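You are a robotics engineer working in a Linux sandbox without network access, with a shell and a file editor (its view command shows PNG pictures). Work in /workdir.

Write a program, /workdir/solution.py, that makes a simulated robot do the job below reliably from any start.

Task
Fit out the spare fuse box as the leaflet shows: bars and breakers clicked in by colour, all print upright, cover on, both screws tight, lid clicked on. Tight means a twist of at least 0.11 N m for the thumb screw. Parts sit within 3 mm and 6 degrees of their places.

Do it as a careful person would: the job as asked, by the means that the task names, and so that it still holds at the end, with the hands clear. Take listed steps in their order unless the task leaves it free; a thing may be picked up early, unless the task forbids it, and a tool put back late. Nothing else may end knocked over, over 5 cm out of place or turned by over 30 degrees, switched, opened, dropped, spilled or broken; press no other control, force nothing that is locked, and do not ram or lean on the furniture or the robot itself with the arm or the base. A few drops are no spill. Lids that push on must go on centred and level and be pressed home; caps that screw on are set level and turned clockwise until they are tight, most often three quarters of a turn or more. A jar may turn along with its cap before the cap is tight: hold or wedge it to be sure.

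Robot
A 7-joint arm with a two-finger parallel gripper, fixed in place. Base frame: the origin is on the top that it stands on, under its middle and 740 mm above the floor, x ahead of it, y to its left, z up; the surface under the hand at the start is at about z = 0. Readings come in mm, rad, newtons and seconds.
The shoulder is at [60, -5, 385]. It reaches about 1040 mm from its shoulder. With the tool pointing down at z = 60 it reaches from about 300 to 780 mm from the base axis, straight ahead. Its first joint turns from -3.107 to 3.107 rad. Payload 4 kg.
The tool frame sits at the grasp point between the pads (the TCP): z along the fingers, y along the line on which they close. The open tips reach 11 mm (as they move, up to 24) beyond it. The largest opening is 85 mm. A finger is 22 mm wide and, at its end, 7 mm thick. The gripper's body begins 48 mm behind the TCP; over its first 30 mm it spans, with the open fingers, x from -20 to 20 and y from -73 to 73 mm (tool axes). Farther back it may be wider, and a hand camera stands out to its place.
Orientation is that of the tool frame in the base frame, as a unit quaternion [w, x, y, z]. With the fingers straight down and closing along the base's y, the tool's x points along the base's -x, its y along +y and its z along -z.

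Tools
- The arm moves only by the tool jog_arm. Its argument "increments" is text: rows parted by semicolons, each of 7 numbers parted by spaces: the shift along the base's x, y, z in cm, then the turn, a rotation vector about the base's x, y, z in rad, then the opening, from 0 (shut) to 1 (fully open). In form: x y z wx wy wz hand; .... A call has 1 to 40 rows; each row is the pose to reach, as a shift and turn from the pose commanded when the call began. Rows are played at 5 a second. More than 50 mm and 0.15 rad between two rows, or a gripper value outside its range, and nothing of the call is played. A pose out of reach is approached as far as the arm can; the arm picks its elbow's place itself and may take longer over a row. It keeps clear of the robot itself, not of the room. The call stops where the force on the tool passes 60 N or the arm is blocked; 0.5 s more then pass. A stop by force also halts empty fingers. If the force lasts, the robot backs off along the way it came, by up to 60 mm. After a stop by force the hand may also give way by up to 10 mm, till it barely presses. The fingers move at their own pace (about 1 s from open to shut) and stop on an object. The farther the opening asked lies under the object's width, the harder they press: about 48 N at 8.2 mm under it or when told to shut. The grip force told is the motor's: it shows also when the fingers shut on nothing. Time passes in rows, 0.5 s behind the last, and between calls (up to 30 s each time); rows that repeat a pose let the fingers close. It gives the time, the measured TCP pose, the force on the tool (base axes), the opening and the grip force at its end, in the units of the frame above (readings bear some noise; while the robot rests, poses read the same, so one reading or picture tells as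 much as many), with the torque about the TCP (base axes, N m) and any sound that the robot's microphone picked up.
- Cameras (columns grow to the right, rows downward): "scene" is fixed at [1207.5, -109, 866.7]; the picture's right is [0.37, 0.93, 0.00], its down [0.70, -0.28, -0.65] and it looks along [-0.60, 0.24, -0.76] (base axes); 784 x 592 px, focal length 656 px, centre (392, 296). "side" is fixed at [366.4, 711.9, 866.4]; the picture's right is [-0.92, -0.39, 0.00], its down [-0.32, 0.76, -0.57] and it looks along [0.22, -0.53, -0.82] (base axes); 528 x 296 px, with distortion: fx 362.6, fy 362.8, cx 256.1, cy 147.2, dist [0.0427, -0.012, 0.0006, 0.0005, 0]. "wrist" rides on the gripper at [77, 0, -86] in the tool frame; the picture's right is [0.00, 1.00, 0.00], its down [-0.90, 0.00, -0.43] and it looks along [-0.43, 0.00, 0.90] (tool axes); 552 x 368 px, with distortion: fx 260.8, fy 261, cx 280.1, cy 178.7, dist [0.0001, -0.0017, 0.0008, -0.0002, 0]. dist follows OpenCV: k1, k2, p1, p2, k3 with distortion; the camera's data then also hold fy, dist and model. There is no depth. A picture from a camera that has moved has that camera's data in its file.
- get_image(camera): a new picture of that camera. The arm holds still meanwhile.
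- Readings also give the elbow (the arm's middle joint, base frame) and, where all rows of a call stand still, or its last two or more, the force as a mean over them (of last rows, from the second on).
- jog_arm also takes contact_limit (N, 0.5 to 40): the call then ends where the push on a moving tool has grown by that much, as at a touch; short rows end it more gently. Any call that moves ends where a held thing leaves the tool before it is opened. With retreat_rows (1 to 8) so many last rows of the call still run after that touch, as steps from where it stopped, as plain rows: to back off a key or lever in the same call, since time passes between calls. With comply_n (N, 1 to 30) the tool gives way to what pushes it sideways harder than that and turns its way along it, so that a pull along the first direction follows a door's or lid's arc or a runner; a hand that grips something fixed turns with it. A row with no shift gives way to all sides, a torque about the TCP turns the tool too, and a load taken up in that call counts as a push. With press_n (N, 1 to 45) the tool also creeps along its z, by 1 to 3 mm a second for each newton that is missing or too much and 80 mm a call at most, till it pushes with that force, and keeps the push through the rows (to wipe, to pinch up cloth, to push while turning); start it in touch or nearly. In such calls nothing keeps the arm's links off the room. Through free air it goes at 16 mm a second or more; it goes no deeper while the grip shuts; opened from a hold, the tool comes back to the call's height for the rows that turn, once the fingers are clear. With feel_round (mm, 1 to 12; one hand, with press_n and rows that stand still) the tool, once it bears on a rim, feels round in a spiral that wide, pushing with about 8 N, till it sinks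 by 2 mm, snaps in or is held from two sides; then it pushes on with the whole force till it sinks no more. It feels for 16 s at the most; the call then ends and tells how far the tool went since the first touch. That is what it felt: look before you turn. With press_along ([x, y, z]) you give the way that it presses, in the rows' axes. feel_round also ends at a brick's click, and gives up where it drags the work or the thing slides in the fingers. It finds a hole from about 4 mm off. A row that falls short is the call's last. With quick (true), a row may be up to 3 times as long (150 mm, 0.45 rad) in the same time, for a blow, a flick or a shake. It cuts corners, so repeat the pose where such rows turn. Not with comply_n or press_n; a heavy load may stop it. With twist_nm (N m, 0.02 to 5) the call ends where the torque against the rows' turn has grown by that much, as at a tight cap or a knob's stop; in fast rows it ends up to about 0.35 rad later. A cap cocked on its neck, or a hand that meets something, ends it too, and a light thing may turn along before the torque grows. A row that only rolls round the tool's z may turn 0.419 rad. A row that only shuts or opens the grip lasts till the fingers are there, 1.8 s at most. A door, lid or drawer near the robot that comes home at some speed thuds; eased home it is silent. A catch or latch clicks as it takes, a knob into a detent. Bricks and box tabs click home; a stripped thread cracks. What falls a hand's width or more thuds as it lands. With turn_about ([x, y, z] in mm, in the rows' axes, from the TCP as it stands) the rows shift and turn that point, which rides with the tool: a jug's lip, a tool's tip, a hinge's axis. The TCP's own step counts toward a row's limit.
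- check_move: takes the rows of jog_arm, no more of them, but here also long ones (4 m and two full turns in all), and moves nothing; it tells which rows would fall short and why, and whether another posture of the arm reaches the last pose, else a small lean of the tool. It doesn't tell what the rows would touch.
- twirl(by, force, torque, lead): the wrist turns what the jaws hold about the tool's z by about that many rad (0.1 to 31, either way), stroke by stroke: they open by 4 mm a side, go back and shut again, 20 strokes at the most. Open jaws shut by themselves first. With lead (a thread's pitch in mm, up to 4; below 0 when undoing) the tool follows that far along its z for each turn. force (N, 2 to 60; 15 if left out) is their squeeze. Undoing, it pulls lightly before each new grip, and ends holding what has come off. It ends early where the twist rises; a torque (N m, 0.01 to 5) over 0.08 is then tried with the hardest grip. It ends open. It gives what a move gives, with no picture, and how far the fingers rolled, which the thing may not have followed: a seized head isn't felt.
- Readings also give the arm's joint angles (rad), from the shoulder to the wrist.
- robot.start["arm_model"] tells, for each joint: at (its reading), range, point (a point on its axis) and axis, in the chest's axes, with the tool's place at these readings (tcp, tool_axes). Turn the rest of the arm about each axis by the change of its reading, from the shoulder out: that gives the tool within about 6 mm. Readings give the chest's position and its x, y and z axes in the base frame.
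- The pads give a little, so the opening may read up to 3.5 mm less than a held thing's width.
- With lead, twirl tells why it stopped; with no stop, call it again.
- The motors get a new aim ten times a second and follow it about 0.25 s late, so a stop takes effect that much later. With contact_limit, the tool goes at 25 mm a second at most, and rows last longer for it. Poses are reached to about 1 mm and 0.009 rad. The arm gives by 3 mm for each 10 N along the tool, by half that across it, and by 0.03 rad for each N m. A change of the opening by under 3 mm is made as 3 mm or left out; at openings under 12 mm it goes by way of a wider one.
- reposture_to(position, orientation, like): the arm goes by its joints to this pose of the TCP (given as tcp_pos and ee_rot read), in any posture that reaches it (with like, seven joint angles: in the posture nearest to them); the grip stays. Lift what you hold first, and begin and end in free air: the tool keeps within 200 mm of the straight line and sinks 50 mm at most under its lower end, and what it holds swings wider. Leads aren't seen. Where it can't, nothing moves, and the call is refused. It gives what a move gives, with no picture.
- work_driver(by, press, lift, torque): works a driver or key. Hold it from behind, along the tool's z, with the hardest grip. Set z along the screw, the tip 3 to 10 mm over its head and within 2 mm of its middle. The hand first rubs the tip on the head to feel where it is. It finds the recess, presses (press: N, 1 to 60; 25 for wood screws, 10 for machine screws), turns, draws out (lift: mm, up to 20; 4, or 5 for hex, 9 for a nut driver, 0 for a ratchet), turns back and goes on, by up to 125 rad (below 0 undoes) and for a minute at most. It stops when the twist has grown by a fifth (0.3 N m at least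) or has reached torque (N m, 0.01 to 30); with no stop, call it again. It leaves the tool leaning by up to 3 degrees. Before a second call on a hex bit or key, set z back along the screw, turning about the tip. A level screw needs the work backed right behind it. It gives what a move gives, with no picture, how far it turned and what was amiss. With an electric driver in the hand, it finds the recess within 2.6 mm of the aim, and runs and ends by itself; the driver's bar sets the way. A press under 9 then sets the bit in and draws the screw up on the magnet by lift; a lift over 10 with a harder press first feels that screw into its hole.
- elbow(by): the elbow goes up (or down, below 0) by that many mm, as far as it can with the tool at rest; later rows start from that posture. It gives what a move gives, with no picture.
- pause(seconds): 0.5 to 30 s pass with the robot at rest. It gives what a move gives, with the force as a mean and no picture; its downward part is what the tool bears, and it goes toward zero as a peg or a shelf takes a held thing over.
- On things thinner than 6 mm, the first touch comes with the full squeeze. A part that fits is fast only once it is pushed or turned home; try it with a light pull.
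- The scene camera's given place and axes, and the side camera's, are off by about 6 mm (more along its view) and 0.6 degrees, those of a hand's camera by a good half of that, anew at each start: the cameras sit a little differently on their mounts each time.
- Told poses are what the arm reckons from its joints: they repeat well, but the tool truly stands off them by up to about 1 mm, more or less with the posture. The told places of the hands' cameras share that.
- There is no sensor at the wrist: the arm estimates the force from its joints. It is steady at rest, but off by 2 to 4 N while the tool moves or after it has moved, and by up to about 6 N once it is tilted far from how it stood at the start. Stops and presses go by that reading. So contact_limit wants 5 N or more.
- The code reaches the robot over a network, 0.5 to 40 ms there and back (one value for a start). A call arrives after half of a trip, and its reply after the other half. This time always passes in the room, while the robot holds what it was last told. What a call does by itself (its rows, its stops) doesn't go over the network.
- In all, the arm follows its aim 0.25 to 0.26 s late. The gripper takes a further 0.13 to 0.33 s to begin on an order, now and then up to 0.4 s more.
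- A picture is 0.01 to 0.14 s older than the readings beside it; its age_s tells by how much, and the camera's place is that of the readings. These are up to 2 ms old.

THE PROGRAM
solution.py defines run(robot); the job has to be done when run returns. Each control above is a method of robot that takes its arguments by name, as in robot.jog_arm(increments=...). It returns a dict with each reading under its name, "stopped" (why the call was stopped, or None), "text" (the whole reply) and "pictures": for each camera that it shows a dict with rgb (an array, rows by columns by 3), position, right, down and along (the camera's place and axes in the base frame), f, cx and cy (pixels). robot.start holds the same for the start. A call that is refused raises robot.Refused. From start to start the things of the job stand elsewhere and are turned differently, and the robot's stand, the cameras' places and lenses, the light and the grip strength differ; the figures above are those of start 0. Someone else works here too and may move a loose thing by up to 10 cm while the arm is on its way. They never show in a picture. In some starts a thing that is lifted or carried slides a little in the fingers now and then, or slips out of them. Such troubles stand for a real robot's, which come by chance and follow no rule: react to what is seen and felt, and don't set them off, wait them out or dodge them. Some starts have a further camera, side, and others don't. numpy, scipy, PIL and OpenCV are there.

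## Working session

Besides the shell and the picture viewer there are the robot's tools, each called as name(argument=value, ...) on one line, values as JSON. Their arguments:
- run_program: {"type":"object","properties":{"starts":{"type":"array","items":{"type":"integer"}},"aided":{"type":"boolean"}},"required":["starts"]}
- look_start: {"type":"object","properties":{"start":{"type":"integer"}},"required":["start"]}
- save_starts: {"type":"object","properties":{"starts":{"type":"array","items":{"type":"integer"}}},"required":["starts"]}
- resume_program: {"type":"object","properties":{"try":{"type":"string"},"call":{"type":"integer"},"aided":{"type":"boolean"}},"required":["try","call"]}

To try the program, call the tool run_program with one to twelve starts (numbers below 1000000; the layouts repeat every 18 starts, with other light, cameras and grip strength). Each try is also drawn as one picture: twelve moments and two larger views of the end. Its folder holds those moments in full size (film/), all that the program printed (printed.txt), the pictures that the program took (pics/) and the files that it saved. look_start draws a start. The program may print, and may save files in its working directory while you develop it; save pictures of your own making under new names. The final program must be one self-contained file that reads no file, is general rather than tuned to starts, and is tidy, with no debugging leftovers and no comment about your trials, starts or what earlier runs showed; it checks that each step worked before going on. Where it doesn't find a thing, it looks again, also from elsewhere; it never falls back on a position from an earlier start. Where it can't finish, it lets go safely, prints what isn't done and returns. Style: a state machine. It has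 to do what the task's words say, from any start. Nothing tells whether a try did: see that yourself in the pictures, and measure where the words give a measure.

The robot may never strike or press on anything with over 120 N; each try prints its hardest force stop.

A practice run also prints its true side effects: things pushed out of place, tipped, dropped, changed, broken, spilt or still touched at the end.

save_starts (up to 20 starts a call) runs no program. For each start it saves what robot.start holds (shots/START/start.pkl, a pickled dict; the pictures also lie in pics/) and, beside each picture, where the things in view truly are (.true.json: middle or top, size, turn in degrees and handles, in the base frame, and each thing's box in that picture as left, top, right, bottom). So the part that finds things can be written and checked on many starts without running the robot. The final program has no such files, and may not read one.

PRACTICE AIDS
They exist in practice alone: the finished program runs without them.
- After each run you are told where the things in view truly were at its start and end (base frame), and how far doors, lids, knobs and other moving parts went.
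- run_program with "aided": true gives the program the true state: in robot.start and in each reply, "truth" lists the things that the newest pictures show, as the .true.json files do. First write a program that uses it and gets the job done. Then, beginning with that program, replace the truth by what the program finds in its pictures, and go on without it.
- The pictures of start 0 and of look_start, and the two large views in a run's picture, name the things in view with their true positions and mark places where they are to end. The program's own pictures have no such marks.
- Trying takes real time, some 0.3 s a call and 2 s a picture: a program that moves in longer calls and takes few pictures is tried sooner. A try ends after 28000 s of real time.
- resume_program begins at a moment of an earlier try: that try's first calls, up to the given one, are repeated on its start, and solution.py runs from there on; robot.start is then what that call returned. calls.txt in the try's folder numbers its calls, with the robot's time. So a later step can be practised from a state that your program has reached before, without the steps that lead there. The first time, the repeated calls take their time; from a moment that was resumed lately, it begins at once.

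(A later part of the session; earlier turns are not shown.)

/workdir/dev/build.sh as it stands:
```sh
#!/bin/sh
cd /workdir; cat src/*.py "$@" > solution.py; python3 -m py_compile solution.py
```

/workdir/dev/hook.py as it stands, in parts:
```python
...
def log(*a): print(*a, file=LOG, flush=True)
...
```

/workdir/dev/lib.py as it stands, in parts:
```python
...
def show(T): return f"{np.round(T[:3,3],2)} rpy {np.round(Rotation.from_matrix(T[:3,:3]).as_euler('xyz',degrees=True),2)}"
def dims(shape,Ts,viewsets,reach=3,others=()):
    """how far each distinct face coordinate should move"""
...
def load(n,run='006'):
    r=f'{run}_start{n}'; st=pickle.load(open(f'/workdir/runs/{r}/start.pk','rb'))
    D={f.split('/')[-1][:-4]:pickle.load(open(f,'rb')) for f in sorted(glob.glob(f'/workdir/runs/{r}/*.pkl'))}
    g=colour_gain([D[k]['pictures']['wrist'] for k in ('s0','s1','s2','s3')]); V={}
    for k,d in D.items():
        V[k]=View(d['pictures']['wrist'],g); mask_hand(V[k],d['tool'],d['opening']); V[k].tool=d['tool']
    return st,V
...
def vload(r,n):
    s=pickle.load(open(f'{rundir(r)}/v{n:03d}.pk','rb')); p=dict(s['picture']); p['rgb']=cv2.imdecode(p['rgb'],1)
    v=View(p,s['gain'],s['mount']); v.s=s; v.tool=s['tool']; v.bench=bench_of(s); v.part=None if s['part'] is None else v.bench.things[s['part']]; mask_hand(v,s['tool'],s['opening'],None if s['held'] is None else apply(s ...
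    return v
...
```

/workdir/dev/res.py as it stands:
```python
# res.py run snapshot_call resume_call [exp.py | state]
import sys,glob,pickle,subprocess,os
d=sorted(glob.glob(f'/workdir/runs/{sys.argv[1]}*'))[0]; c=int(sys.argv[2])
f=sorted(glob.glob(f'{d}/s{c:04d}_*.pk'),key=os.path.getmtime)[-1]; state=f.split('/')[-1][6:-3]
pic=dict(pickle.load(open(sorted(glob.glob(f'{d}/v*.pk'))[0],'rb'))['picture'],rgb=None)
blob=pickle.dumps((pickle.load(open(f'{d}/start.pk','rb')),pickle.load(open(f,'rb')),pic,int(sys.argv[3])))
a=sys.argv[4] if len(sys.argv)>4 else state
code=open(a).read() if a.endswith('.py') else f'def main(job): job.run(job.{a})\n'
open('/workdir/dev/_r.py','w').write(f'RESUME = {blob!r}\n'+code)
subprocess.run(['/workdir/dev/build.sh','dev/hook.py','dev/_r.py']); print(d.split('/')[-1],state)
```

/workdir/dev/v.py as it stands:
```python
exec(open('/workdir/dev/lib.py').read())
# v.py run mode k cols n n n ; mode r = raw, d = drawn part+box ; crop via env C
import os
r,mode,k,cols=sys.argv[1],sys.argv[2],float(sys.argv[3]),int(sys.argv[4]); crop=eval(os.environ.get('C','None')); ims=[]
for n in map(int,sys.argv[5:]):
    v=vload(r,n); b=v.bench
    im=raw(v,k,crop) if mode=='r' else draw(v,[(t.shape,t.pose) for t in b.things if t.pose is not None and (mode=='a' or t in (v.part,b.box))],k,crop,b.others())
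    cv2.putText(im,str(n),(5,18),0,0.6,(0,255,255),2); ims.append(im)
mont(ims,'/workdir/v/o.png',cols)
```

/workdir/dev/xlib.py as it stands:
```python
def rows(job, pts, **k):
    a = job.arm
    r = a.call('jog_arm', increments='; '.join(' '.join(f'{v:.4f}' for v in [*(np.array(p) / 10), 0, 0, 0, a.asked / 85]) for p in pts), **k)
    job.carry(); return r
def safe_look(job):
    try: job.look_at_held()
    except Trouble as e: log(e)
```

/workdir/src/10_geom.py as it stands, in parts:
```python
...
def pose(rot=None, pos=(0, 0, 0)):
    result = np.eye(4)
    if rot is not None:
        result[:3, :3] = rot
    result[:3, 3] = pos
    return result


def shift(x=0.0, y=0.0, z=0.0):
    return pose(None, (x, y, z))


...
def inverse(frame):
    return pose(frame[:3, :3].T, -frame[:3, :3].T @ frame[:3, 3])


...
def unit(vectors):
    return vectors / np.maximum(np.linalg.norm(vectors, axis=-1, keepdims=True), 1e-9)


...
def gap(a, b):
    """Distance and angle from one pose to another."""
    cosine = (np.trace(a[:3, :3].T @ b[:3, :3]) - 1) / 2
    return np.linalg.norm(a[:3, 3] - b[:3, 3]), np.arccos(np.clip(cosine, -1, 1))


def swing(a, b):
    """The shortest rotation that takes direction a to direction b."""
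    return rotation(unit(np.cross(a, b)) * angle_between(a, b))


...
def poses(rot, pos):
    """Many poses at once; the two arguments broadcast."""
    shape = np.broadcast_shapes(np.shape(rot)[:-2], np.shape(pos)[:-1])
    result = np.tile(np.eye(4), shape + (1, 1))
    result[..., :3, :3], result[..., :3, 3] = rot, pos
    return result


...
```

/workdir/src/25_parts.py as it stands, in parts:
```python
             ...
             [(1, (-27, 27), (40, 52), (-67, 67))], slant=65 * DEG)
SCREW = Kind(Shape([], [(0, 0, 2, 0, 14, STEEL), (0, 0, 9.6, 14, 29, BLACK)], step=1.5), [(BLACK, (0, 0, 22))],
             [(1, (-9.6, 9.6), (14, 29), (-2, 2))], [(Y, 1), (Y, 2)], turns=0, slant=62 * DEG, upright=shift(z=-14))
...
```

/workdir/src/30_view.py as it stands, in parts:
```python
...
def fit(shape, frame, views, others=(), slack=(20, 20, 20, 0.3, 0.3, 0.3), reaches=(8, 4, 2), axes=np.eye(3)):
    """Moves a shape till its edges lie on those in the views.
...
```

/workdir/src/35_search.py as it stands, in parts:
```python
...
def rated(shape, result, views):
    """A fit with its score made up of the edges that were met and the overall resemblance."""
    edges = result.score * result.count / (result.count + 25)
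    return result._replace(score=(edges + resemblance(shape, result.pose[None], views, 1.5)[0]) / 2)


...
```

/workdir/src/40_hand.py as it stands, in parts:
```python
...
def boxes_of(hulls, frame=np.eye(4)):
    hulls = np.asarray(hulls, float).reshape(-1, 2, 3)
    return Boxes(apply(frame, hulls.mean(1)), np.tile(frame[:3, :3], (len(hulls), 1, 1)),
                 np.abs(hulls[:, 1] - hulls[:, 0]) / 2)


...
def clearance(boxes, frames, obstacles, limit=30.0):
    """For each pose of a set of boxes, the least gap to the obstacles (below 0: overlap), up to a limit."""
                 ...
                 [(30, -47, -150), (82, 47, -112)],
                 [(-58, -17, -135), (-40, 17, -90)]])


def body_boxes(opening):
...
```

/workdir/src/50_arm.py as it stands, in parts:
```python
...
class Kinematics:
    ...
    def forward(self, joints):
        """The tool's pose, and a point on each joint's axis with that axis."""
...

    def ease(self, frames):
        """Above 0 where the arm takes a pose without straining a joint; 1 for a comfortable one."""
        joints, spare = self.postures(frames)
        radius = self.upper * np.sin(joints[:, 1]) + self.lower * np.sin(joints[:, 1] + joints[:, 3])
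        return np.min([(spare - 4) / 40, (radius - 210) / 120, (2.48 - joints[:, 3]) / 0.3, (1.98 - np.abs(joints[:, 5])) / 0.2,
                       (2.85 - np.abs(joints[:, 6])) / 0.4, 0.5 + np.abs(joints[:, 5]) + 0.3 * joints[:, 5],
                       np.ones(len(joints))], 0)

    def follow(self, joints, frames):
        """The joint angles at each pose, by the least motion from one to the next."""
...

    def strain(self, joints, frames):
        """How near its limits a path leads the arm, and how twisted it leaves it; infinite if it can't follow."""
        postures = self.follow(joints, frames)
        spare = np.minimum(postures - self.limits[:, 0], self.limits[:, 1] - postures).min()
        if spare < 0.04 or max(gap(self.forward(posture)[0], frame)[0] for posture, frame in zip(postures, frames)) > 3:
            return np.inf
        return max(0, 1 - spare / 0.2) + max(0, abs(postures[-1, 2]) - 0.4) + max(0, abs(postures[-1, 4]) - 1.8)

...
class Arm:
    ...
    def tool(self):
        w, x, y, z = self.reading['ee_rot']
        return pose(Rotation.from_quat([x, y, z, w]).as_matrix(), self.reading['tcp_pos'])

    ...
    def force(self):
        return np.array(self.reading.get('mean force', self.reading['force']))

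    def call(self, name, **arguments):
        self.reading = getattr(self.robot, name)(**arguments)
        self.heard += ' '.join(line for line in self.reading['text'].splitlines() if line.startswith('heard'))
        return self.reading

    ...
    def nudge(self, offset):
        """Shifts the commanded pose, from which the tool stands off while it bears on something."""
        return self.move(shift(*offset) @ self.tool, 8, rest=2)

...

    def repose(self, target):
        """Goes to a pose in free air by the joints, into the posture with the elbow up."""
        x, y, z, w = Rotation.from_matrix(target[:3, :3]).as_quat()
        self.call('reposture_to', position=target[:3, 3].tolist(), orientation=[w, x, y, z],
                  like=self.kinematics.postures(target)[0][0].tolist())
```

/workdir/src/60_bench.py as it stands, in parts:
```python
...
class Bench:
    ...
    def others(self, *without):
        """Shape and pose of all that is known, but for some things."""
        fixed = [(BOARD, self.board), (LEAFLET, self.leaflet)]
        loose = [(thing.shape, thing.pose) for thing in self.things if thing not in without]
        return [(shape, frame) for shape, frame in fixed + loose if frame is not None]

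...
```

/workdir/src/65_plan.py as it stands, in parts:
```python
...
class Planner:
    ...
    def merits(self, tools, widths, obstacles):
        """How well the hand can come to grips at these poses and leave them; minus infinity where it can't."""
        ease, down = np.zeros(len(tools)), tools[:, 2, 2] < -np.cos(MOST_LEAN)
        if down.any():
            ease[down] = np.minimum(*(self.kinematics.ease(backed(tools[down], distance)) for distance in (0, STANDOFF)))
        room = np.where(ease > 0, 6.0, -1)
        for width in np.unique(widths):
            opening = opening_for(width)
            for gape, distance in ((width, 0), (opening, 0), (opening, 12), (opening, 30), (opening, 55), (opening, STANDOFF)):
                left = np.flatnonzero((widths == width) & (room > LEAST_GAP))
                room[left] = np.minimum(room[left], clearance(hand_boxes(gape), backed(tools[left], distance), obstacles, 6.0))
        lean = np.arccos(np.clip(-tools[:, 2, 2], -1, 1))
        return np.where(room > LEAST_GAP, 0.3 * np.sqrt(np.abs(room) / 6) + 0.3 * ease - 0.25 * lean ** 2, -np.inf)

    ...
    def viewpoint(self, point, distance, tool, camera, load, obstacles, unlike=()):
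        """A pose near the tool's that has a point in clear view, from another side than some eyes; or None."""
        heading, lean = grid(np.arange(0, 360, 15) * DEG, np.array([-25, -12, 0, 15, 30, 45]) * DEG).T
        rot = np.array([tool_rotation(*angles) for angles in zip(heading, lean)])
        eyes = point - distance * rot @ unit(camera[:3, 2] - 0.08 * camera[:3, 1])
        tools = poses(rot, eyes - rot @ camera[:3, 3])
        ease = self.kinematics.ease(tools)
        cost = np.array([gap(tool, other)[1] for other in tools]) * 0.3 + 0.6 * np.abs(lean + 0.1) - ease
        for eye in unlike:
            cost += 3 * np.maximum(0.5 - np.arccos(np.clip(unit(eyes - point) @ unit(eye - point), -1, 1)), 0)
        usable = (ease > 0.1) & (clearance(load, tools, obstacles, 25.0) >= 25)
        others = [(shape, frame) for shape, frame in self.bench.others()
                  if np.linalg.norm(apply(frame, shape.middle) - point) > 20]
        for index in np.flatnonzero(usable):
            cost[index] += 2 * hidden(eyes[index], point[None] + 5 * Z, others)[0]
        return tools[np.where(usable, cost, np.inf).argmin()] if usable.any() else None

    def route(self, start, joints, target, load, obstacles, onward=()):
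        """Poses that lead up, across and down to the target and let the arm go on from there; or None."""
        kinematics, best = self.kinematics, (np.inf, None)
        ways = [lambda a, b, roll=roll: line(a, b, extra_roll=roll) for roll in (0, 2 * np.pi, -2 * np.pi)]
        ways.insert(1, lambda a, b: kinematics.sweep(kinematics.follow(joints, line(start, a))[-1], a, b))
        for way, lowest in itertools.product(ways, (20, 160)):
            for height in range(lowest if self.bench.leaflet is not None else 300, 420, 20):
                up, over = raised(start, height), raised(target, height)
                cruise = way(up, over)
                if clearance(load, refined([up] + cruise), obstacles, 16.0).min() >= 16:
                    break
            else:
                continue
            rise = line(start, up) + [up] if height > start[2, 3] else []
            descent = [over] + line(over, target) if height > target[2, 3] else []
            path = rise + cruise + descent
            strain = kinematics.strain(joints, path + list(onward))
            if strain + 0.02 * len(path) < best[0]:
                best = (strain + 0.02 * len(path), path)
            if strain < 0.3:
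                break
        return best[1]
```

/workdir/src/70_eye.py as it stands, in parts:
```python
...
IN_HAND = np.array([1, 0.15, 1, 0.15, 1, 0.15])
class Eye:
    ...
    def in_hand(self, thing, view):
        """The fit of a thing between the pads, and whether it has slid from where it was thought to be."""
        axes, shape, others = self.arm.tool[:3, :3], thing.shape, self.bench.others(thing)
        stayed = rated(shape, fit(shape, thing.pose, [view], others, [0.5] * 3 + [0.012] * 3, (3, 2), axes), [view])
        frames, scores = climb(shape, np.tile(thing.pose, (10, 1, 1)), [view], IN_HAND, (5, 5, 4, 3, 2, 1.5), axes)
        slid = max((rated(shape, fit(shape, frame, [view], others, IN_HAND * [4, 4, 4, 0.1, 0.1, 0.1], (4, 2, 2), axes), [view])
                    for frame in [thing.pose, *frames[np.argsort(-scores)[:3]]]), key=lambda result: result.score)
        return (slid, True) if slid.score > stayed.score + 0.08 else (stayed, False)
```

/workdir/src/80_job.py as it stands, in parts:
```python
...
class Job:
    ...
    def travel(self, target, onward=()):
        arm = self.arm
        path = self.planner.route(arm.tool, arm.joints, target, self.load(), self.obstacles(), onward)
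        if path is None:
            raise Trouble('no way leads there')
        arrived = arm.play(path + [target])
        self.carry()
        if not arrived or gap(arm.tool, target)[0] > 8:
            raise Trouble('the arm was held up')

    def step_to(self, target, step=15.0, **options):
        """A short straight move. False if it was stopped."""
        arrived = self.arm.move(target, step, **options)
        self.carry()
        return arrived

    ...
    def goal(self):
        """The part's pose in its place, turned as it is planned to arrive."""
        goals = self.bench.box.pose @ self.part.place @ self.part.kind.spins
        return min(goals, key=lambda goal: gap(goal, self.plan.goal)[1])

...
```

```bash
cd /workdir; cat runs/015_start1/log.txt | sed 's/  */ /g; s/\[ /[/g; s/ \]/]/g' | cut -c1-220; ls runs/015_start1/v*.pk | wc -l
```

```text
== locate left screw #365 t=614 real=1
 #366 t=616 jog_ax9 -> [272.7 147.4 91.5] F[0.9 -3.1 1.] w64.4 
 #367 picture v001
 #368 t=618 jog_ax8 -> [298.9 136.6 91.4] F[1.9 -1.5 0.1] w64.4 
 #369 picture v002
 refit left screw x2 0.57 n178 moved [0.97 -0.37 -0.82] 7.1deg (0.0s)
 refit left screw x2 0.59 n178 moved [1.13 -0.06 -0.42] 7.1deg (0.1s)
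 find left screw True [261.1 115.7 10.] rpy [90. 33.5 71.5] moved [1.13 -0.06 -0.42] 7.1deg (0.5s)
== reach left screw #369 t=618 real=6
 plan final=True w=19.2 tool [-17.6 0. 31.6] rpy [180. -60. 0.] lean 61>60 goal [666.4 -19. 67.2] rpy [-0. 0.1 75.2] (4.4s)
 #370 t=626 jog_ax10 -> [313.7 98.5 114.3] F[1.3 -0.5 -1.6] w29.1 
== approach left screw #370 t=626 real=16
 #371 picture v003
 refit left screw x1 0.56 n80 moved [0.15 0.98 -0.05] 1.6deg (0.1s)
 refit left screw x3 0.64 n259 moved [0.53 0.48 0.7] 1.5deg (0.1s)
 track left screw True moved [0.53 0.48 0.7] 1.5deg (0.2s)
 #372 t=629 jog_ax5 conta=7.0 -> [300.5 104.7 62.] F[0.5 -0.4 -0.1] w29.1 
 #373 picture v004
 refit left screw x1 0.58 n74 moved [1. 0.09 -0.01] 0.0deg (0.1s)
 refit left screw x4 0.67 n334 moved [0.17 -0.05 0.12] 0.7deg (0.1s)
 track left screw True moved [0.17 -0.05 0.12] 0.7deg (0.2s)
 #374 t=631 jog_ax4 conta=7.0 -> [292. 107. 28.2] F[-0.2 -1. -0.5] w29.1 
 #375 picture v005
 refit left screw x1 0.61 n72 moved [2.05 0.72 0.12] 2.6deg (0.0s)
 refit left screw x5 0.69 n405 moved [0.1 0.15 0.02] 0.0deg (0.1s)
 track left screw True moved [0.1 0.15 0.02] 0.0deg (0.2s)
== grasp left screw #375 t=631 real=22
 #376 t=633 jog_ax1 -> [291.9 106.9 28.2] F[0. -1.5 0.4] w19.9 
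 #377 t=635 jog_ax8 -> [292. 106.9 88.3] F[2.2 -0.3 -0.2] w19.9 
 #378 picture v006
 in_hand SLID 0.69 n71 intool moved [-2.97 0.37 4.92] 2.7deg inbox [281.5 192. 58.1] rpy [8.2 87.3 -143.4] (0.1s)
== bring left screw #378 t=635 real=27
 #379 t=641 jog_ax23 -> [661.5 -36. 139.9] F[-1.9 -0.7 -0.8] w19.9 
 #380 picture v007
 in_hand 0.67 n71 intool moved [0.55 -1.03 0.41] 0.2deg inbox [-103.5 -0.6 92.5] rpy [-0.3 0.1 -60.] (0.1s)
 refit fuse box x1 0.27 n29 moved [-0.27 0.42 -0.] 0.3deg (0.3s)
 track fuse box True moved [0. 0. 0.] 0.0deg (0.3s)
 #381 t=643 jog_ax3 conta=7.0 -> [661.6 -37.3 116.] F[-4.7 0.7 -1.2] w19.9 
 #382 picture v008
 in_hand 0.68 n71 intool moved [0.46 -1.15 0.32] 0.2deg inbox [-104.5 0.3 68.6] rpy [-0.3 -0. -60.1] (0.1s)
 refit fuse box x1 0.34 n62 moved [0.25 0.73 -0.05] 0.3deg (0.2s)
 track fuse box True moved [0. 0. 0.] 0.0deg (0.2s)
 #383 t=644 jog_ax2 -> [663.1 -38.5 120.1] F[-4.7 0.5 -2.6] w19.9 
goal tool [662.4 -37.6 104.4] rpy [-179.9 -57.1 75.1]
 #384 t=645 jog_ax3 -> [663. -38.4 120.] F[-4.8 0.5 -2.7] w19.9 
 #385 t=646 jog_ax3 -> [662.9 -38.6 118.8] F[-5.4 0.6 -2.3] w19.9 
 #386 t=648 jog_ax3 -> [662.9 -38.5 117.9] F[-4.8 0.4 -1.] w19.9 
 #387 t=649 jog_ax3 -> [662.7 -38.3 115.7] F[-4. -0.4 -1.6] w19.9 
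 #388 t=650 jog_ax3 -> [663.1 -38.5 114.7] F[-4.2 -0.3 -2.2] w19.9 
 #389 t=651 jog_ax3 -> [662.9 -38.5 112.4] F[-4. -0.5 -2.2] w19.9 
 #390 t=652 jog_ax3 -> [663. -38.5 111.3] F[-4.2 -0.3 -1.9] w19.9 
 #391 t=653 jog_ax3 -> [662.8 -38.4 110.2] F[-4.4 0.5 -1.3] w19.9 
 #392 t=654 jog_ax3 -> [662.9 -38.4 107.9] F[-4.3 1. -0.3] w19.9 
 #393 t=655 jog_ax3 -> [663.1 -38.6 106.8] F[-4.1 0.7 -0.5] w19.9 
 #394 t=656 jog_ax3 -> [663.1 -38.6 106.2] F[-4.1 0.9 -1.2] w19.9 
 #395 t=658 jog_ax3 -> [663.8 -38.9 105.6] F[-4.1 1.1 -1.] w19.9 ['the forearm leant on something, up to 8 N']
 #396 t=659 jog_ax3 -> [664.3 -39.1 105.3] F[-4.2 1.5 -1.2] w19.9 ['the forearm leant on something, up to 10 N']
 #397 t=660 jog_ax3 -> [664.6 -39.3 105.3] F[-4.4 1.4 -1.5] w19.9 ['the forearm leant on something, up to 14 N']
 #398 t=661 jog_ax3 -> [665.2 -39.6 104.9] F[-4.4 1.9 -1.2] w19.9 ['the forearm leant on something, up to 19 N']
 #399 picture v009
 in_hand 0.65 n71 intool moved [0.44 -0.98 0.39] 0.1deg inbox [-108.9 -0.6 57.3] rpy [-0.3 0.3 -60.] (0.1s)
 #400 t=662 jog_ax3 -> [664.8 -39.1 105.] F[-4.4 1.2 -0.7] w19.9 ['the forearm leant on something, up to 19 N']
 #401 t=663 jog_ax1 -> [664.7 -38.7 106.2] F[-4.1 0.9 -0.6] w29.1 ['the forearm leant on something, up to 15 N']
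 #402 t=665 jog_ax6 -> [651.9 -80.2 182.2] F[-1.6 -0.2 -1.7] w29.1 ['the forearm leant on something, up to 15 N']
 #403 picture v010
 #404 t=668 jog_ax8 -> [660.6 -50.3 147.5] F[1.5 -0.6 0.2] w29.1 
 #405 picture v011
 #406 t=670 jog_ax7 -> [669.5 -19.1 155.8] F[-0.8 -0.7 1.] w29.1 
 #407 picture v012
12
```

```bash
cd /workdir; python dev/v.py 015 d 1.2 3 5 6 8 9 10 11
```

```text
(no output)
```

View /workdir/v/o.png

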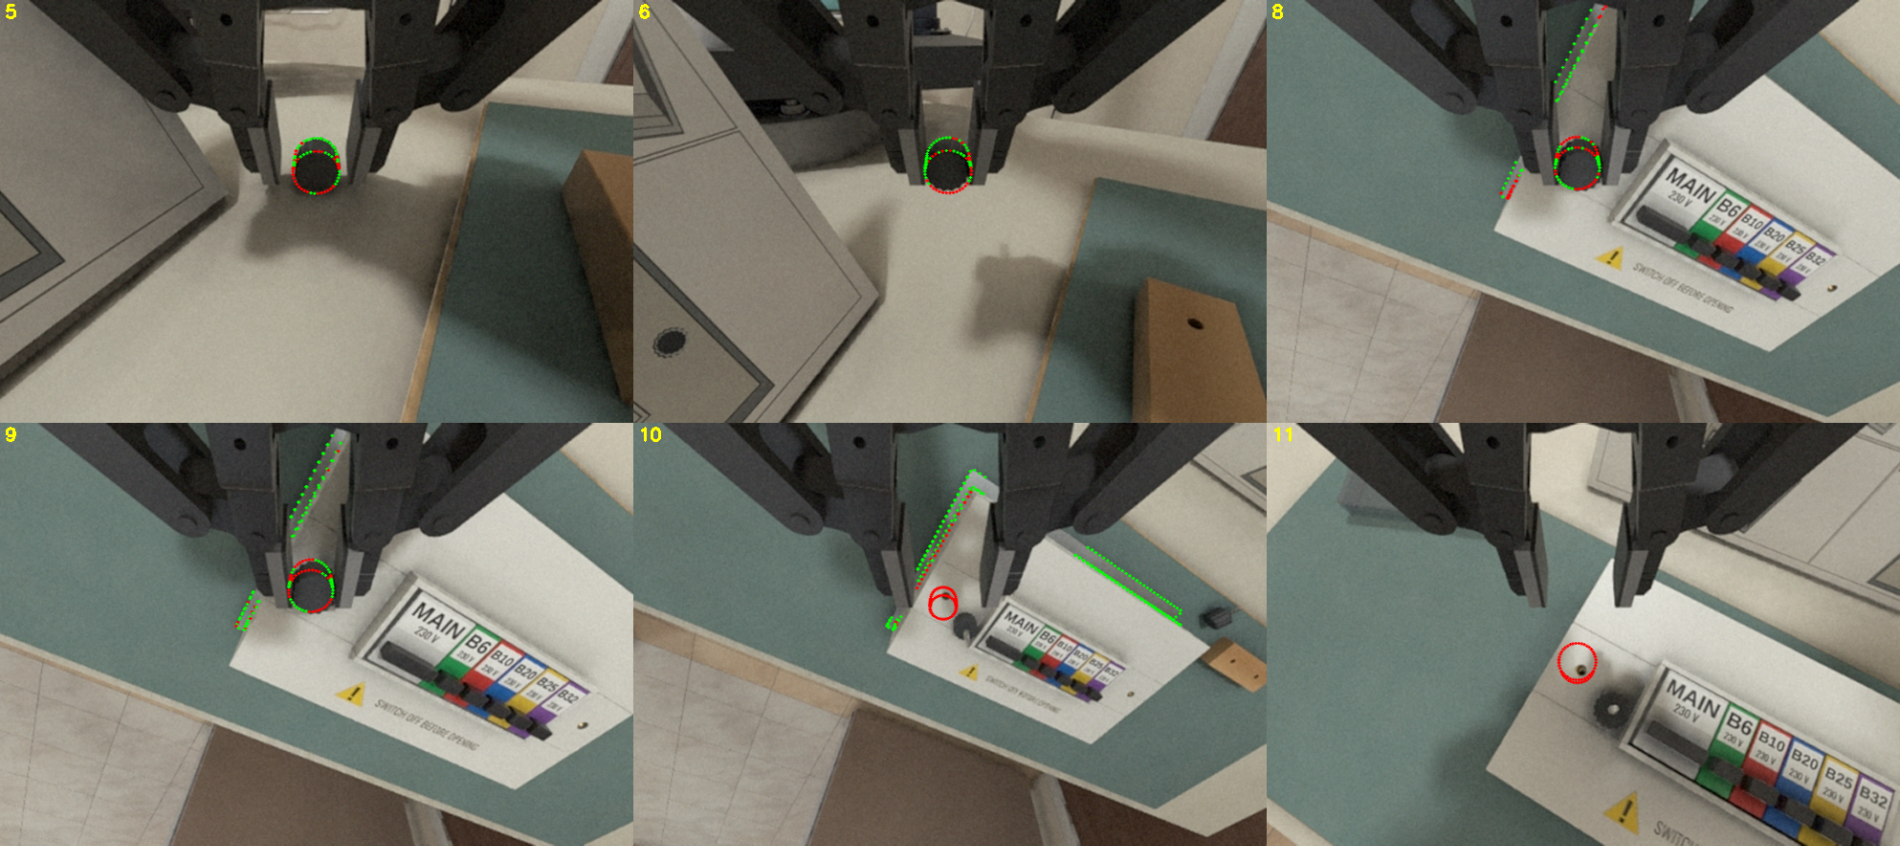

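```bash
cd /workdir; sed -n '60,200p' dev/lib.py; cat > dev/a7.py <<'E'
exec(open('/workdir/dev/lib.py').read())
st=pickle.load(open('runs/015_start1/start.pk','rb')); K=Kinematics(st); print(K.hand,K.upper,K.lower,K.shoulder)
v=vload('015',9); b=v.bench; print(show(b.leaflet))
s=pickle.load(open('runs/015_start1/v009.pk','rb')); T,pts,ax=K.forward(s['joints']); print(s['joints']); print(pts)
box=boxes_of([(-210,0,-4),(210,300,0)],b.leaflet)
for t in np.linspace(0,1,11):
    p=pts[5]+(pts[3]-pts[5])*t; l=(p-box.centre[0])@box.axes[0]; print(round(t,1),p,np.linalg.norm(np.maximum(np.abs(l)-box.half[0],0)))
for t in np.linspace(0,1,6):
    p=pts[5]+(T[:3,3]-pts[5])*t; l=(p-box.centre[0])@box.axes[0]; print(round(t,1),p,np.linalg.norm(np.maximum(np.abs(l)-box.half[0],0)))
E
python dev/a7.py; C="(200,150,360,300)" python dev/v.py 015 r 4 3 3 4 5 6 8 9
```

```text
NAMES={'spare fuse box':'box','fuse box cover':'cover','blue neutral bar':'bbar','green earth bar':'gbar','wide main switch module':'main','six amp breaker':'green','ten amp breaker':'red','twenty amp breaker':'blue','twenty-five amp breaker':'yellow','thirty-two amp breaker':'purple','thumb screw':'screw','smoked lid':'lid'}
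RUNS=[0,1,3,4,7,9,10,14,16,17]
def load(n,run='006'):
    r=f'{run}_start{n}'; st=pickle.load(open(f'/workdir/runs/{r}/start.pk','rb'))
    D={f.split('/')[-1][:-4]:pickle.load(open(f,'rb')) for f in sorted(glob.glob(f'/workdir/runs/{r}/*.pkl'))}
    g=colour_gain([D[k]['pictures']['wrist'] for k in ('s0','s1','s2','s3')]); V={}
    for k,d in D.items():
        V[k]=View(d['pictures']['wrist'],g); mask_hand(V[k],d['tool'],d['opening']); V[k].tool=d['tool']
    return st,V
at=lambda x,y,yaw,z=10:shift(x,y,z)@turn(Z,yaw*DEG)
KD=dict(box=BOX,cover=COVER,green=BREAKERS[GREEN],red=BREAKERS[RED],blue=BREAKERS[BLUE],yellow=BREAKERS[YELLOW],purple=BREAKERS[PURPLE],bbar=BARS[BLUE],gbar=BARS[GREEN],main=MAIN,holder=HOLDER,screw=SCREW,screw2=SCREW,lid=LID)
SH={k:v.shape for k,v in KD.items()}
def variants(t,shape):
    c=shift(*t['centre'])@turn(Z,t['yaw']*DEG); m=shift(*-shape.middle); a=t['tilt']*DEG
    if t['tilt']<3: return [c@m]
    if 'main' in t['name'] or 'breaker' in t['name']:
        return [c@turn(Z,k*np.pi/2)@turn(Y,s*a)@m for k in range(4) for s in (1,-1)]
    return [c@turn(X,s*a)@m for s in (1,-1)]
def named(truth):
    r={}
    for t in truth:
        if t['name'] in NAMES:
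            k=NAMES[t['name']]; r[k+'2' if k in r else k]=t
    return r
def near_views(V,shape,T,n=4):
    p=apply(T,shape.corners); vs=[v for v in V.values() if v.sees(p).mean()>.6]
    return sorted(vs,key=lambda v:np.linalg.norm(v.eye-T[:3,3]))[:n]
def rundir(r): return sorted(glob.glob(f'/workdir/runs/{r}*'))[0]
def bench_of(s):
    b=Bench(); b.board,b.leaflet=s['board'],s['leaflet']
    for t,p,f in zip(b.things,s['poses'],s['fitted']): t.pose,t.fitted=p,f
    return b
def vload(r,n):
    s=pickle.load(open(f'{rundir(r)}/v{n:03d}.pk','rb')); p=dict(s['picture']); p['rgb']=cv2.imdecode(p['rgb'],1)
    v=View(p,s['gain'],s['mount']); v.s=s; v.tool=s['tool']; v.bench=bench_of(s); v.part=None if s['part'] is None else v.bench.things[s['part']]; mask_hand(v,s['tool'],s['opening'],None if s['held'] is None else apply(s['held'],v.part.shape.corners))
    return v
def raw(v,k=2,crop=None,gam=0.7):
    im=big(v,k,gam)
    if crop: im=im[int(crop[1]*k):int(crop[3]*k),int(crop[0]*k):int(crop[2]*k)]
    return np.ascontiguousarray(im[::-1,::-1])
def sload(r,c):
    d=rundir(r); s=pickle.load(open(sorted(glob.glob(f'{d}/s{c:04d}_*.pk'),key=__import__('os').path.getmtime)[-1],'rb')); b=bench_of(s); K=Kinematics(pickle.load(open(f'{d}/start.pk','rb')))
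    return s,b,Planner(b,K),K,None if s['part'] is None else b.things[s['part']]
def follow(K,q,frames):
    Q=[]
    for target in frames:
        for _ in range(3):
            tool,points,axes=K.forward(q)
            e=np.r_[(target[:3,3]-tool[:3,3])/300,rotation_vector(target[:3,:3]@tool[:3,:3].T)]
            J=np.r_[np.cross(axes,tool[:3,3]-points).T/300,axes.T]; q=q+J.T@np.linalg.solve(J@J.T+1e-3*np.eye(6),e)
        Q.append(q)
    return np.array(Q)
309.50041999999996 420.80117258563945 314.3968576467188 [ 60.    0.  384.7]
[450.39 -58.22   3.34] rpy [ 60.03  -0.01 140.97]
[-0.93  1.61 -1.2   1.11  0.34  1.03  1.66]
[[  60.      0.    256.4 ]
 [  55.69   -3.21  384.7 ]
 [ 176.83 -175.26  377.26]
 [ 304.97 -342.18  375.79]
 [ 499.9  -307.8   310.17]
 [ 598.02 -290.83  273.95]
 [ 634.49 -155.6   182.27]]
0.0 [ 598.02 -290.83  273.95] 78.2371496312064
0.1 [ 568.71 -295.97  284.13] 54.8745048968675
0.2 [ 539.41 -301.1   294.32] 37.59252511039849
0.3 [ 510.1  -306.24  304.5 ] 41.64250002700314
0.4 [ 480.8  -311.37  314.69] 58.43721086773487
0.5 [ 451.49 -316.51  324.87] 78.9053696614171
0.6 [ 422.19 -321.64  335.05] 101.10142177973877
0.7 [ 392.88 -326.78  345.24] 124.22430937276735
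0.8 [ 363.58 -331.91  355.42] 147.83978497405235
0.9 [ 334.27 -337.05  365.6 ] 171.74477119255675
1.0 [ 304.97 -342.18  375.79] 195.83327672173073
0.0 [ 598.02 -290.83  273.95] 78.2371496312064
0.2 [ 611.5  -240.84  240.03] 88.55010045762408
0.4 [ 624.97 -190.84  206.11] 107.70355268765219
0.6 [ 638.45 -140.85  172.18] 131.3618612205548
0.8 [651.92 -90.86 138.26] 155.40493137739472
1.0 [665.4  -40.86 104.34] 179.4480015342346
```

View /workdir/v/o.png

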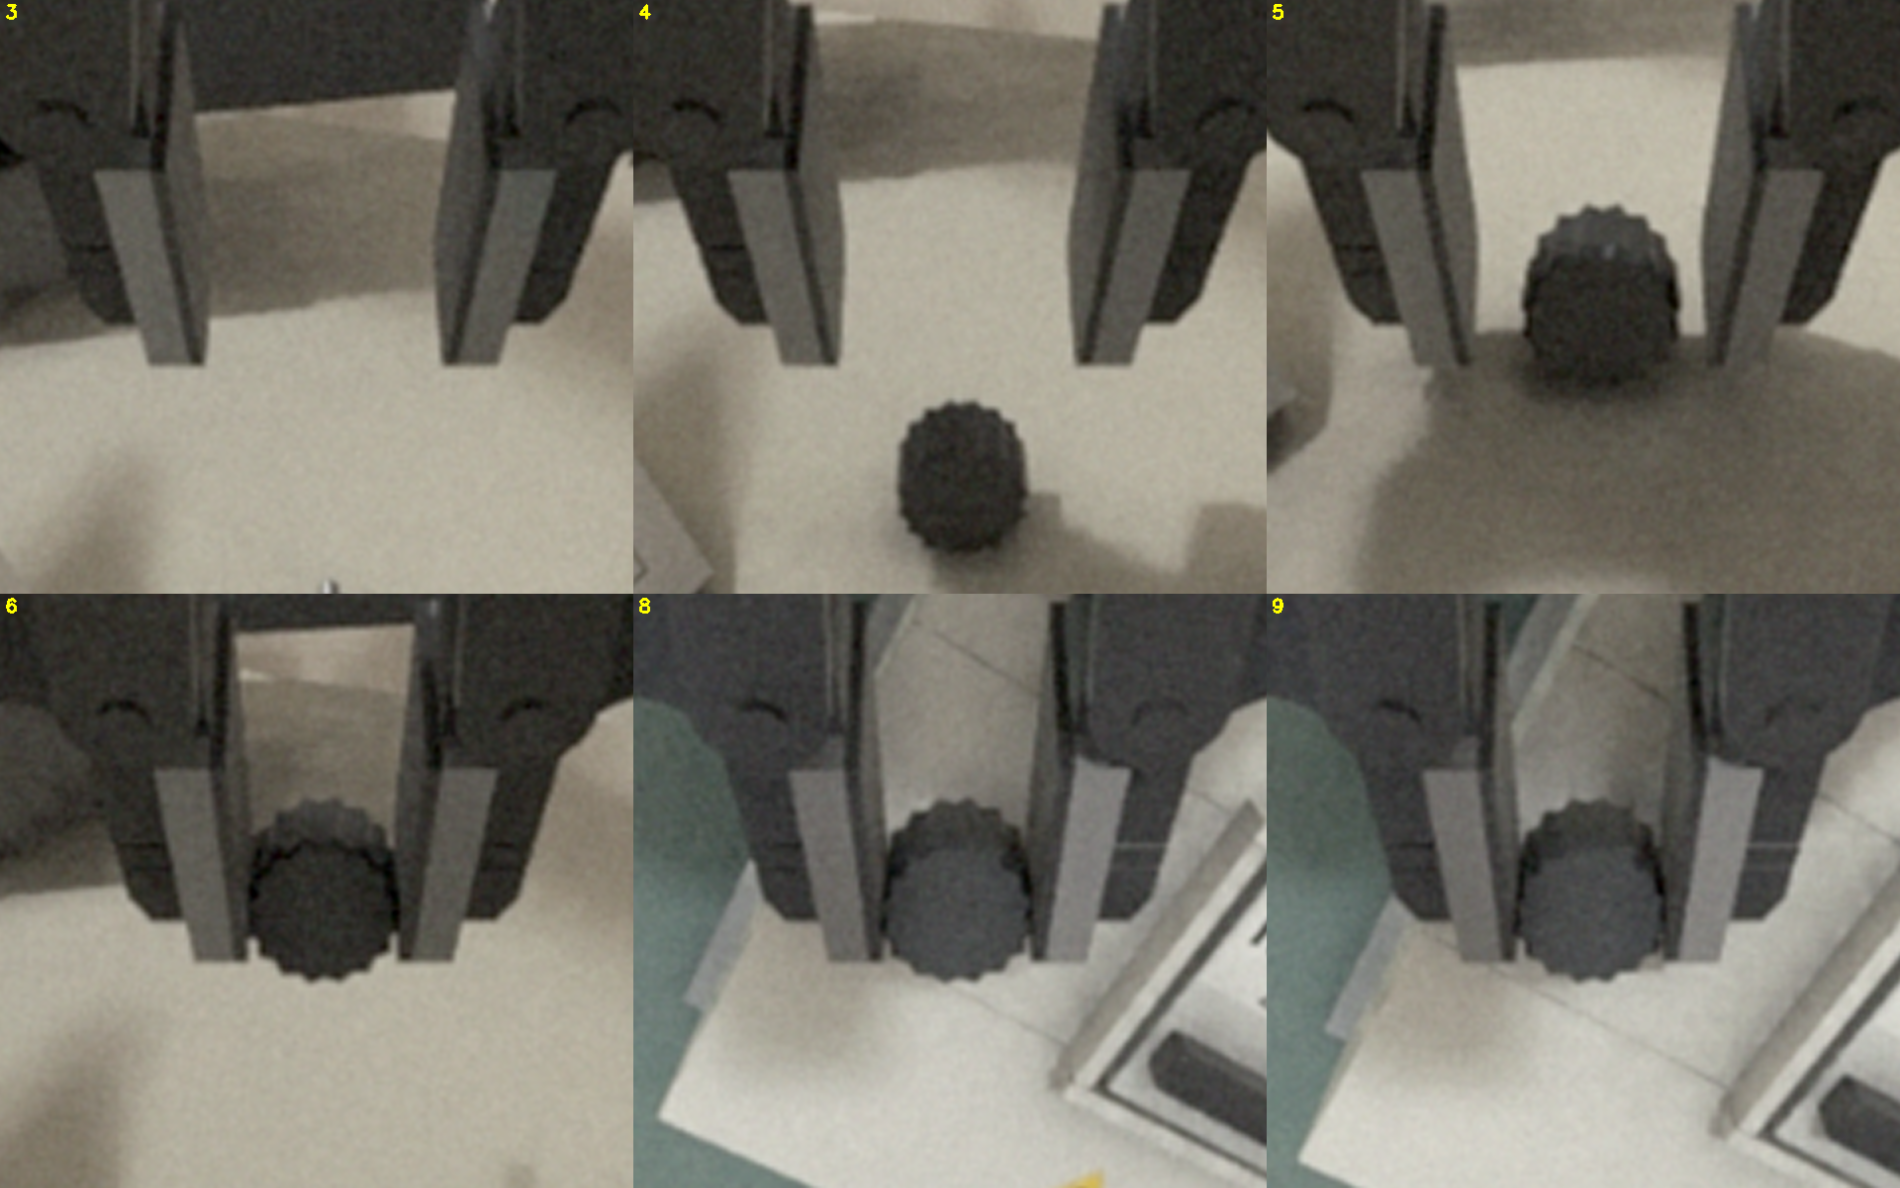

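```bash
cd /workdir; python - <<'E'
import re
def sub(f,a,b):
    s=open(f).read(); assert s.count(a)==1,(f,a,s.count(a)); open(f,'w').write(s.replace(a,b))
sub('src/40_hand.py',"""                 [(-58, -17, -135), (-40, 17, -90)]])
""","""                 [(-58, -17, -135), (-40, 17, -90)]])
FOREARM = boxes_of([[(-42, -42, -330), (42, 42, 35)]])      # about the wrist, with z away from the elbow
""")
sub('src/50_arm.py','''    def ease(self, frames):''','''    def forearms(self, frames):
        """The forearm's pose for each of the tool's, with the elbow straight up."""
        joints = self.postures(frames)[0]
        rot = Rotation.from_euler('ZY', np.c_[joints[:, 0], joints[:, 1] + joints[:, 3]]).as_matrix()
        return poses(rot, frames[:, :3, 3] - self.hand * frames[:, :3, 2])

    def ease(self, frames):''')
sub('src/50_arm.py','''    def strain(self, joints, frames):
        """How near its limits a path leads the arm, and how twisted it leaves it; infinite if it can't follow."""
        postures = self.follow(joints, frames)
        spare = np.minimum(postures - self.limits[:, 0], self.limits[:, 1] - postures).min()
        if spare < 0.04 or max(gap(self.forward(posture)[0], frame)[0] for posture, frame in zip(postures, frames)) > 3:
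            return np.inf
''','''    def strain(self, joints, frames, obstacles):
        """How near its limits a path leads the arm, and how twisted it leaves it; infinite if it can't follow."""
        postures = self.follow(joints, frames)
        tools, points, _ = map(np.array, zip(*map(self.forward, postures)))
        forearms = [pose(swing(Z, wrist - elbow), wrist) for elbow, wrist in points[:, [3, 5]]]
        spare = np.minimum(postures - self.limits[:, 0], self.limits[:, 1] - postures).min()
        if spare < 0.04 or np.abs(tools - frames).max() > 3 or clearance(FOREARM, forearms, obstacles).min() < 12:
            return np.inf
''')
sub('src/50_arm.py','''    def repose(self, target):''','''    def lift_elbow(self):
        """Takes back the sag that the elbow gathers over many moves."""
        kinematics = self.kinematics
        top = kinematics.shoulder[2] + kinematics.upper * np.cos(kinematics.postures(self.tool)[0][0, 1])
        if top - self.reading['elbow'][2] > 15:
            self.call('elbow', by=float(top - self.reading['elbow'][2]))

    def repose(self, target):''')
sub('src/65_plan.py',"kinematics.strain(joints, path + list(onward))","kinematics.strain(joints, path + list(onward), obstacles)")
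sub('src/65_plan.py',"""        room = np.where(ease > 0, 6.0, -1)
""","""        room = np.where(ease > 0, 6.0, -1)
        if (ease > 0).any():
            room[ease > 0] = clearance(FOREARM, self.kinematics.forearms(tools[ease > 0]), obstacles, 36.0) - 30
""")
sub('src/65_plan.py',"""        usable = (ease > 0.1) & (clearance(load, tools, obstacles, 25.0) >= 25)
""","""        usable = (ease > 0.1) & (clearance(load, tools, obstacles, 25.0) >= 25)
        usable &= clearance(FOREARM, self.kinematics.forearms(tools), obstacles, 35.0) >= 35
""")
sub('src/80_job.py',"""        arm = self.arm
        path = self.planner.route(""","""        arm = self.arm
        arm.lift_elbow()
        path = self.planner.route(""")
E
cat > dev/a7.py <<'E'
exec(open('/workdir/dev/lib.py').read())
V=[vload('015',n) for n in (1,2,3,4,5)]; T=vload('015',5).part.pose
for i in range(3): T=fit(SCREW.shape,T,V,(),[3,3,3,.1,.1,.1],(2,2)).pose
print(show(T)); dims(SCREW.shape,[T],[V],2)
v=vload('015',6); e=Eye.__new__(Eye)
axes=v.tool[:3,:3]; T=v.part.pose
r=rated(SCREW.shape,fit(SCREW.shape,T,[v],(),[.5]*3+[.012]*3,(3,2),axes),[v]); print(r.score)
dims(SCREW.shape,[T],[[v]],2)
E
python dev/a7.py
```

```text
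[261.44 116.19  10.43] rpy [84.13 68.4  68.95]
x 
y 
z 0>0.2? 14>14.6? 29>28.2?
r 2>1.8 9.6>9.4
0.577970157851093
x 
y 
z 
r 
```

```bash
cd /workdir; python - <<'E'
import json,glob
for n in (0,4,7,1):
    t=json.load(open(sorted(glob.glob(f'shots/{n}/pics/*scene*.true.json'))[0]))
    t=t if isinstance(t,list) else t.get('things',t)
    for x in t:
        if 'screw' in x['name'] or (n==0 and 'lid' in x['name']): print(n,{k:v for k,v in x.items() if k!='box'})
E
```

```text
0 {'name': 'thumb screw', 'centre': [289.0, 178.0, 20.0], 'size': [20.0, 20.0, 29.0], 'yaw': 143.0, 'tilt': 90, 'foot_top_z': [10.0, 30.0]}
0 {'name': 'thumb screw', 'centre': [308.0, 226.0, 27.0], 'size': [20.0, 20.0, 29.0], 'yaw': 135.0, 'tilt': 0, 'foot_top_z': [12.0, 41.0]}
0 {'name': 'smoked lid', 'centre': [706.0, -196.0, 20.0], 'size': [141.0, 60.0, 20.0], 'yaw': -32.0, 'tilt': 0, 'foot_top_z': [10.0, 30.0]}
4 {'name': 'thumb screw', 'centre': [339.0, 54.0, 27.0], 'size': [20.0, 20.0, 29.0], 'yaw': 135.0, 'tilt': 0, 'foot_top_z': [12.0, 41.0]}
4 {'name': 'thumb screw', 'centre': [262.0, 42.0, 10.0], 'size': [20.0, 20.0, 29.0], 'yaw': 87.0, 'tilt': 90, 'foot_top_z': [0.0, 20.0]}
7 {'name': 'thumb screw', 'centre': [411.0, 115.0, 20.0], 'size': [20.0, 20.0, 29.0], 'yaw': 78.0, 'tilt': 90, 'foot_top_z': [10.0, 30.0]}
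7 {'name': 'thumb screw', 'centre': [308.0, 156.0, 27.0], 'size': [20.0, 20.0, 29.0], 'yaw': 135.0, 'tilt': 0, 'foot_top_z': [12.0, 41.0]}
1 {'name': 'thumb screw', 'centre': [404.0, 96.0, 20.0], 'size': [20.0, 20.0, 29.0], 'yaw': 146.0, 'tilt': 90, 'foot_top_z': [10.0, 30.0]}
1 {'name': 'thumb screw', 'centre': [276.0, 114.0, 10.0], 'size': [20.0, 20.0, 29.0], 'yaw': 163.0, 'tilt': 90, 'foot_top_z': [0.0, 20.0]}
```

```bash
cd /workdir; python - <<'E'
def sub(f,a,b):
    s=open(f).read(); assert s.count(a)==1,(f,a,s.count(a)); open(f,'w').write(s.replace(a,b))
sub('src/70_eye.py','''        axes, shape, others = self.arm.tool[:3, :3], thing.shape, self.bench.others(thing)
''','''        shape, others, across = thing.shape, self.bench.others(thing), self.arm.tool[:3, 1]
        aside = unit(np.cross(across, thing.middle - view.eye))
        axes = np.array([aside, across, np.cross(aside, across)]).T
        freedom = IN_HAND * [1, 1, 0.05 if thing.kind is SCREW else 1, 1, 1, 1]      # a screw hardly shows its distance
''')
sub('src/70_eye.py',"[view], IN_HAND, (5,","[view], freedom, (5,")
sub('src/70_eye.py',"others, IN_HAND * [4,","others, freedom * [4,")
sub('src/25_parts.py',"(0, 0, 9.6, 14, 29, BLACK)","(0, 0, 9.5, 14, 29, BLACK)")
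E
cat > dev/x1.py <<'E'
exec(open('/dev/null').read())
E
cat dev/xlib.py > dev/x1.py; cat >> dev/x1.py <<'E'
def main(job):
    a = job.arm
    st = job.locate
    while st.__name__ != 'seat': st = st()
    job.step_to(shift(z=8) @ job.goal() @ inverse(job.held))
    log('goal tool', show(job.goal() @ inverse(job.held)))
    a.nudge((0, 0, 0)); z = a.force[2]
    for i in range(14):
        rows(job, [(0, 0, -1.5)] * 3)
        if a.force[2] - z > 7: break
    safe_look(job)
E
python dev/res.py 012 365 365 dev/x1.py
```

```text
012_start1 locate
```

resume_program(try="012_start1", call=365)

```text
start 1: the program ran to its end; ended at 658 s after 32 calls; force stops 0; side effects: fb screw1 is still touched; picture: runs/016_start1/film.png
truly, at the start (base frame, mm): spare fuse box middle [593.0, 56.0, 39.0], turned 135.0 degrees; fuse box cover middle [862.0, -83.0, 36.0], turned 135.0 degrees; blue neutral bar middle [761.0, 130.0, 16.0], turned -54.0 degrees; green earth bar middle [647.0, 217.0, 16.0], turned 94.0 degrees; wide main switch module middle [378.0, 450.0, 26.0], turned 135.0 degrees; six amp breaker middle [367.0, 304.0, 48.0], turned 135.0 degrees; ten amp breaker middle [463.0, 209.0, 48.0], turned 135.0 degrees; twenty amp breaker middle [481.0, 349.0, 48.0], turned 135.0 degrees; twenty-five amp breaker middle [415.0, 257.0, 48.0], turned 135.0 degrees; thirty-two amp breaker middle [434.0, 396.0, 48.0], turned 135.0 degrees; thumb screw middle [404.0, 96.0, 20.0], turned 146.0 degrees; thumb screw middle [276.0, 114.0, 10.0], turned 163.0 degrees; smoked lid middle [754.0, -217.0, 20.0], turned -22.0 degrees; fuse box leaflet middle [390.0, -135.0, 133.0], turned 141.0 degrees
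truly, at the end (base frame, mm): spare fuse box middle [593.0, 56.0, 39.0], turned 135.0 degrees; fuse box cover middle [594.0, 56.0, 58.0], turned 135.0 degrees; wide main switch module middle [625.0, 24.0, 56.0], turned 135.0 degrees; six amp breaker middle [606.0, 43.0, 56.0], turned 135.0 degrees; ten amp breaker middle [593.0, 56.0, 56.0], turned 136.0 degrees; twenty amp breaker middle [580.0, 69.0, 56.0], turned 136.0 degrees; twenty-five amp breaker middle [568.0, 81.0, 56.0], turned 135.0 degrees; thirty-two amp breaker middle [555.0, 94.0, 56.0], turned 136.0 degrees; thumb screw middle [403.0, 98.0, 20.0], turned 112.0 degrees; thumb screw middle [668.0, -18.0, 77.0], turned -85.0 degrees; smoked lid middle [755.0, -217.0, 20.0], turned -22.0 degrees; fuse box board middle [618.0, 81.0, 13.0], turned 135.0 degrees; fuse box leaflet middle [390.0, -135.0, 133.0], turned 141.0 degrees
```

```bash
cd /workdir; cat > dev/lf.sh <<'E'
#!/bin/sh
# lf.sh run [from] [width]: full log
cat /workdir/runs/$1*/log.txt | sed -n "/${2:-.}/,\$p" | grep -v "refit" | sed 's/  */ /g; s/\[ /[/g; s/ \]/]/g; s/([0-9].[0-9]s)//' | cut -c1-${3:-220}
E
chmod +x dev/lf.sh; dev/lf.sh 016
```

```text
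== locate left screw #365 t=614 real=1
 #366 t=615 elbowx1 by=24.000825255717587 -> [580.5 68.6 184.9] F[0.5 -0.6 -1.] w64.4 
 #367 t=617 jog_ax9 -> [272.4 146.8 91.8] F[0.6 0.2 0.] w64.4 
 #368 picture v001
 #369 t=620 jog_ax8 -> [299.7 137.7 90.8] F[1.4 -1.6 -0.1] w64.4 
 #370 picture v002
 find left screw True [261.3 115.5 10.2] rpy [90. 33.5 72.7] moved [1.32 -0.3 -0.21] 7.5deg 
== reach left screw #370 t=620 real=7
 plan final=True w=19.2 tool [-16.8 0. 34.4] rpy [180. -52.5 0.] lean 64>52 goal [666.4 -19. 67.2] rpy [0. 0.1 90.2] 
 #371 t=626 jog_ax10 -> [321.5 96. 112.] F[1.1 -2.6 0.] w29.1 
== approach left screw #371 t=626 real=15
 #372 picture v003
 track left screw True moved [0.36 0.62 0.66] 1.4deg 
 #373 t=629 jog_ax5 conta=7.0 -> [304.9 103.7 60.8] F[0.2 -2. 0.3] w29.1 
 #374 picture v004
 track left screw True moved [-0.22 0.41 0.32] 0.2deg 
 #375 t=632 jog_ax4 conta=7.0 -> [294.6 106.7 28.] F[-1.1 -0.5 -1.8] w29.1 
 #376 picture v005
 track left screw True moved [-0.07 0.12 0.07] 0.0deg 
== grasp left screw #376 t=632 real=22
 #377 t=633 jog_ax1 -> [294.6 106.7 28.1] F[-1. -0.6 -1.9] w19.9 
 #378 t=635 jog_ax8 -> [294.6 106.8 87.8] F[0.6 -2.8 -1.8] w19.9 
 #379 picture v006
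 in_hand 0.56 n53 intool moved [-0.09 0.4 0.12] 0.2deg inbox [278. 189.6 61.] rpy [-131.4 89.9 77.1] 
== bring left screw #379 t=635 real=27
 #380 t=642 jog_ax25 -> [666.1 -35.4 138.8] F[-2.6 -1.3 -1.6] w19.9 
 #381 picture v007
 in_hand 0.57 n53 intool moved [0.44 -0.5 0.35] 0.3deg inbox [-103.9 0. 94.] rpy [-0.4 0.2 -45.1] 
 track fuse box True moved [0. 0. 0.] 0.0deg 
 #382 t=644 jog_ax3 conta=7.0 -> [667.2 -36.3 112.] F[-1.7 0.6 -1.2] w19.9 
 #383 picture v008
 in_hand 0.61 n53 intool moved [0.47 -0.68 0.44] 0.2deg inbox [-104.9 0.1 67.2] rpy [0.1 0. -45.2] 
 track fuse box True moved [0. 0. 0.] 0.0deg 
 #384 t=645 jog_ax2 -> [667.4 -36.2 110.1] F[0.8 0.5 -3.1] w19.9 
goal tool [667.3 -36.4 101.8] rpy [-179.6 -52.4 89.9]
 #385 t=646 jog_ax3 -> [667.3 -36.3 110.2] F[0.8 0.5 -3.] w19.9 
 #386 t=647 jog_ax3 -> [667.4 -36.4 108.8] F[0.7 1.1 -2.6] w19.9 
 #387 t=648 jog_ax3 -> [667.2 -36.2 106.3] F[0.5 1.2 -2.5] w19.9 
 #388 t=649 jog_ax3 -> [667.6 -36.3 105.3] F[0.4 1. -2.3] w19.9 
 #389 t=650 jog_ax3 -> [667.4 -36.3 104.3] F[0.1 1.2 -2.2] w19.9 
 #390 t=651 jog_ax3 -> [667.6 -36.3 101.9] F[-0.6 0.3 -1.5] w19.9 
 #391 t=652 jog_ax3 -> [667.6 -36.3 100.9] F[-0.9 0.9 -1.5] w19.9 
 #392 t=654 jog_ax3 -> [667.7 -36.2 100.1] F[0.3 0.5 -0.7] w19.9 
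 #393 t=655 jog_ax3 -> [667.6 -36.3 98.] F[-0.4 -0.3 -1.] w19.9 
 #394 t=656 jog_ax3 -> [667.7 -36.1 96.] F[-1. -0.6 -2.6] w19.9 
 #395 t=657 jog_ax3 -> [667.7 -36.2 95.9] F[-2.2 -0.5 1.4] w19.9 
 #396 t=658 jog_ax3 -> [667.8 -36.2 95.8] F[-3.3 -0.5 4.5] w19.9 
 #397 picture v009
 in_hand 0.56 n53 intool moved [0.43 -0.49 0.37] 0.3deg inbox [-105. -0.7 51.2] rpy [0. -0.4 -44.5] 
```

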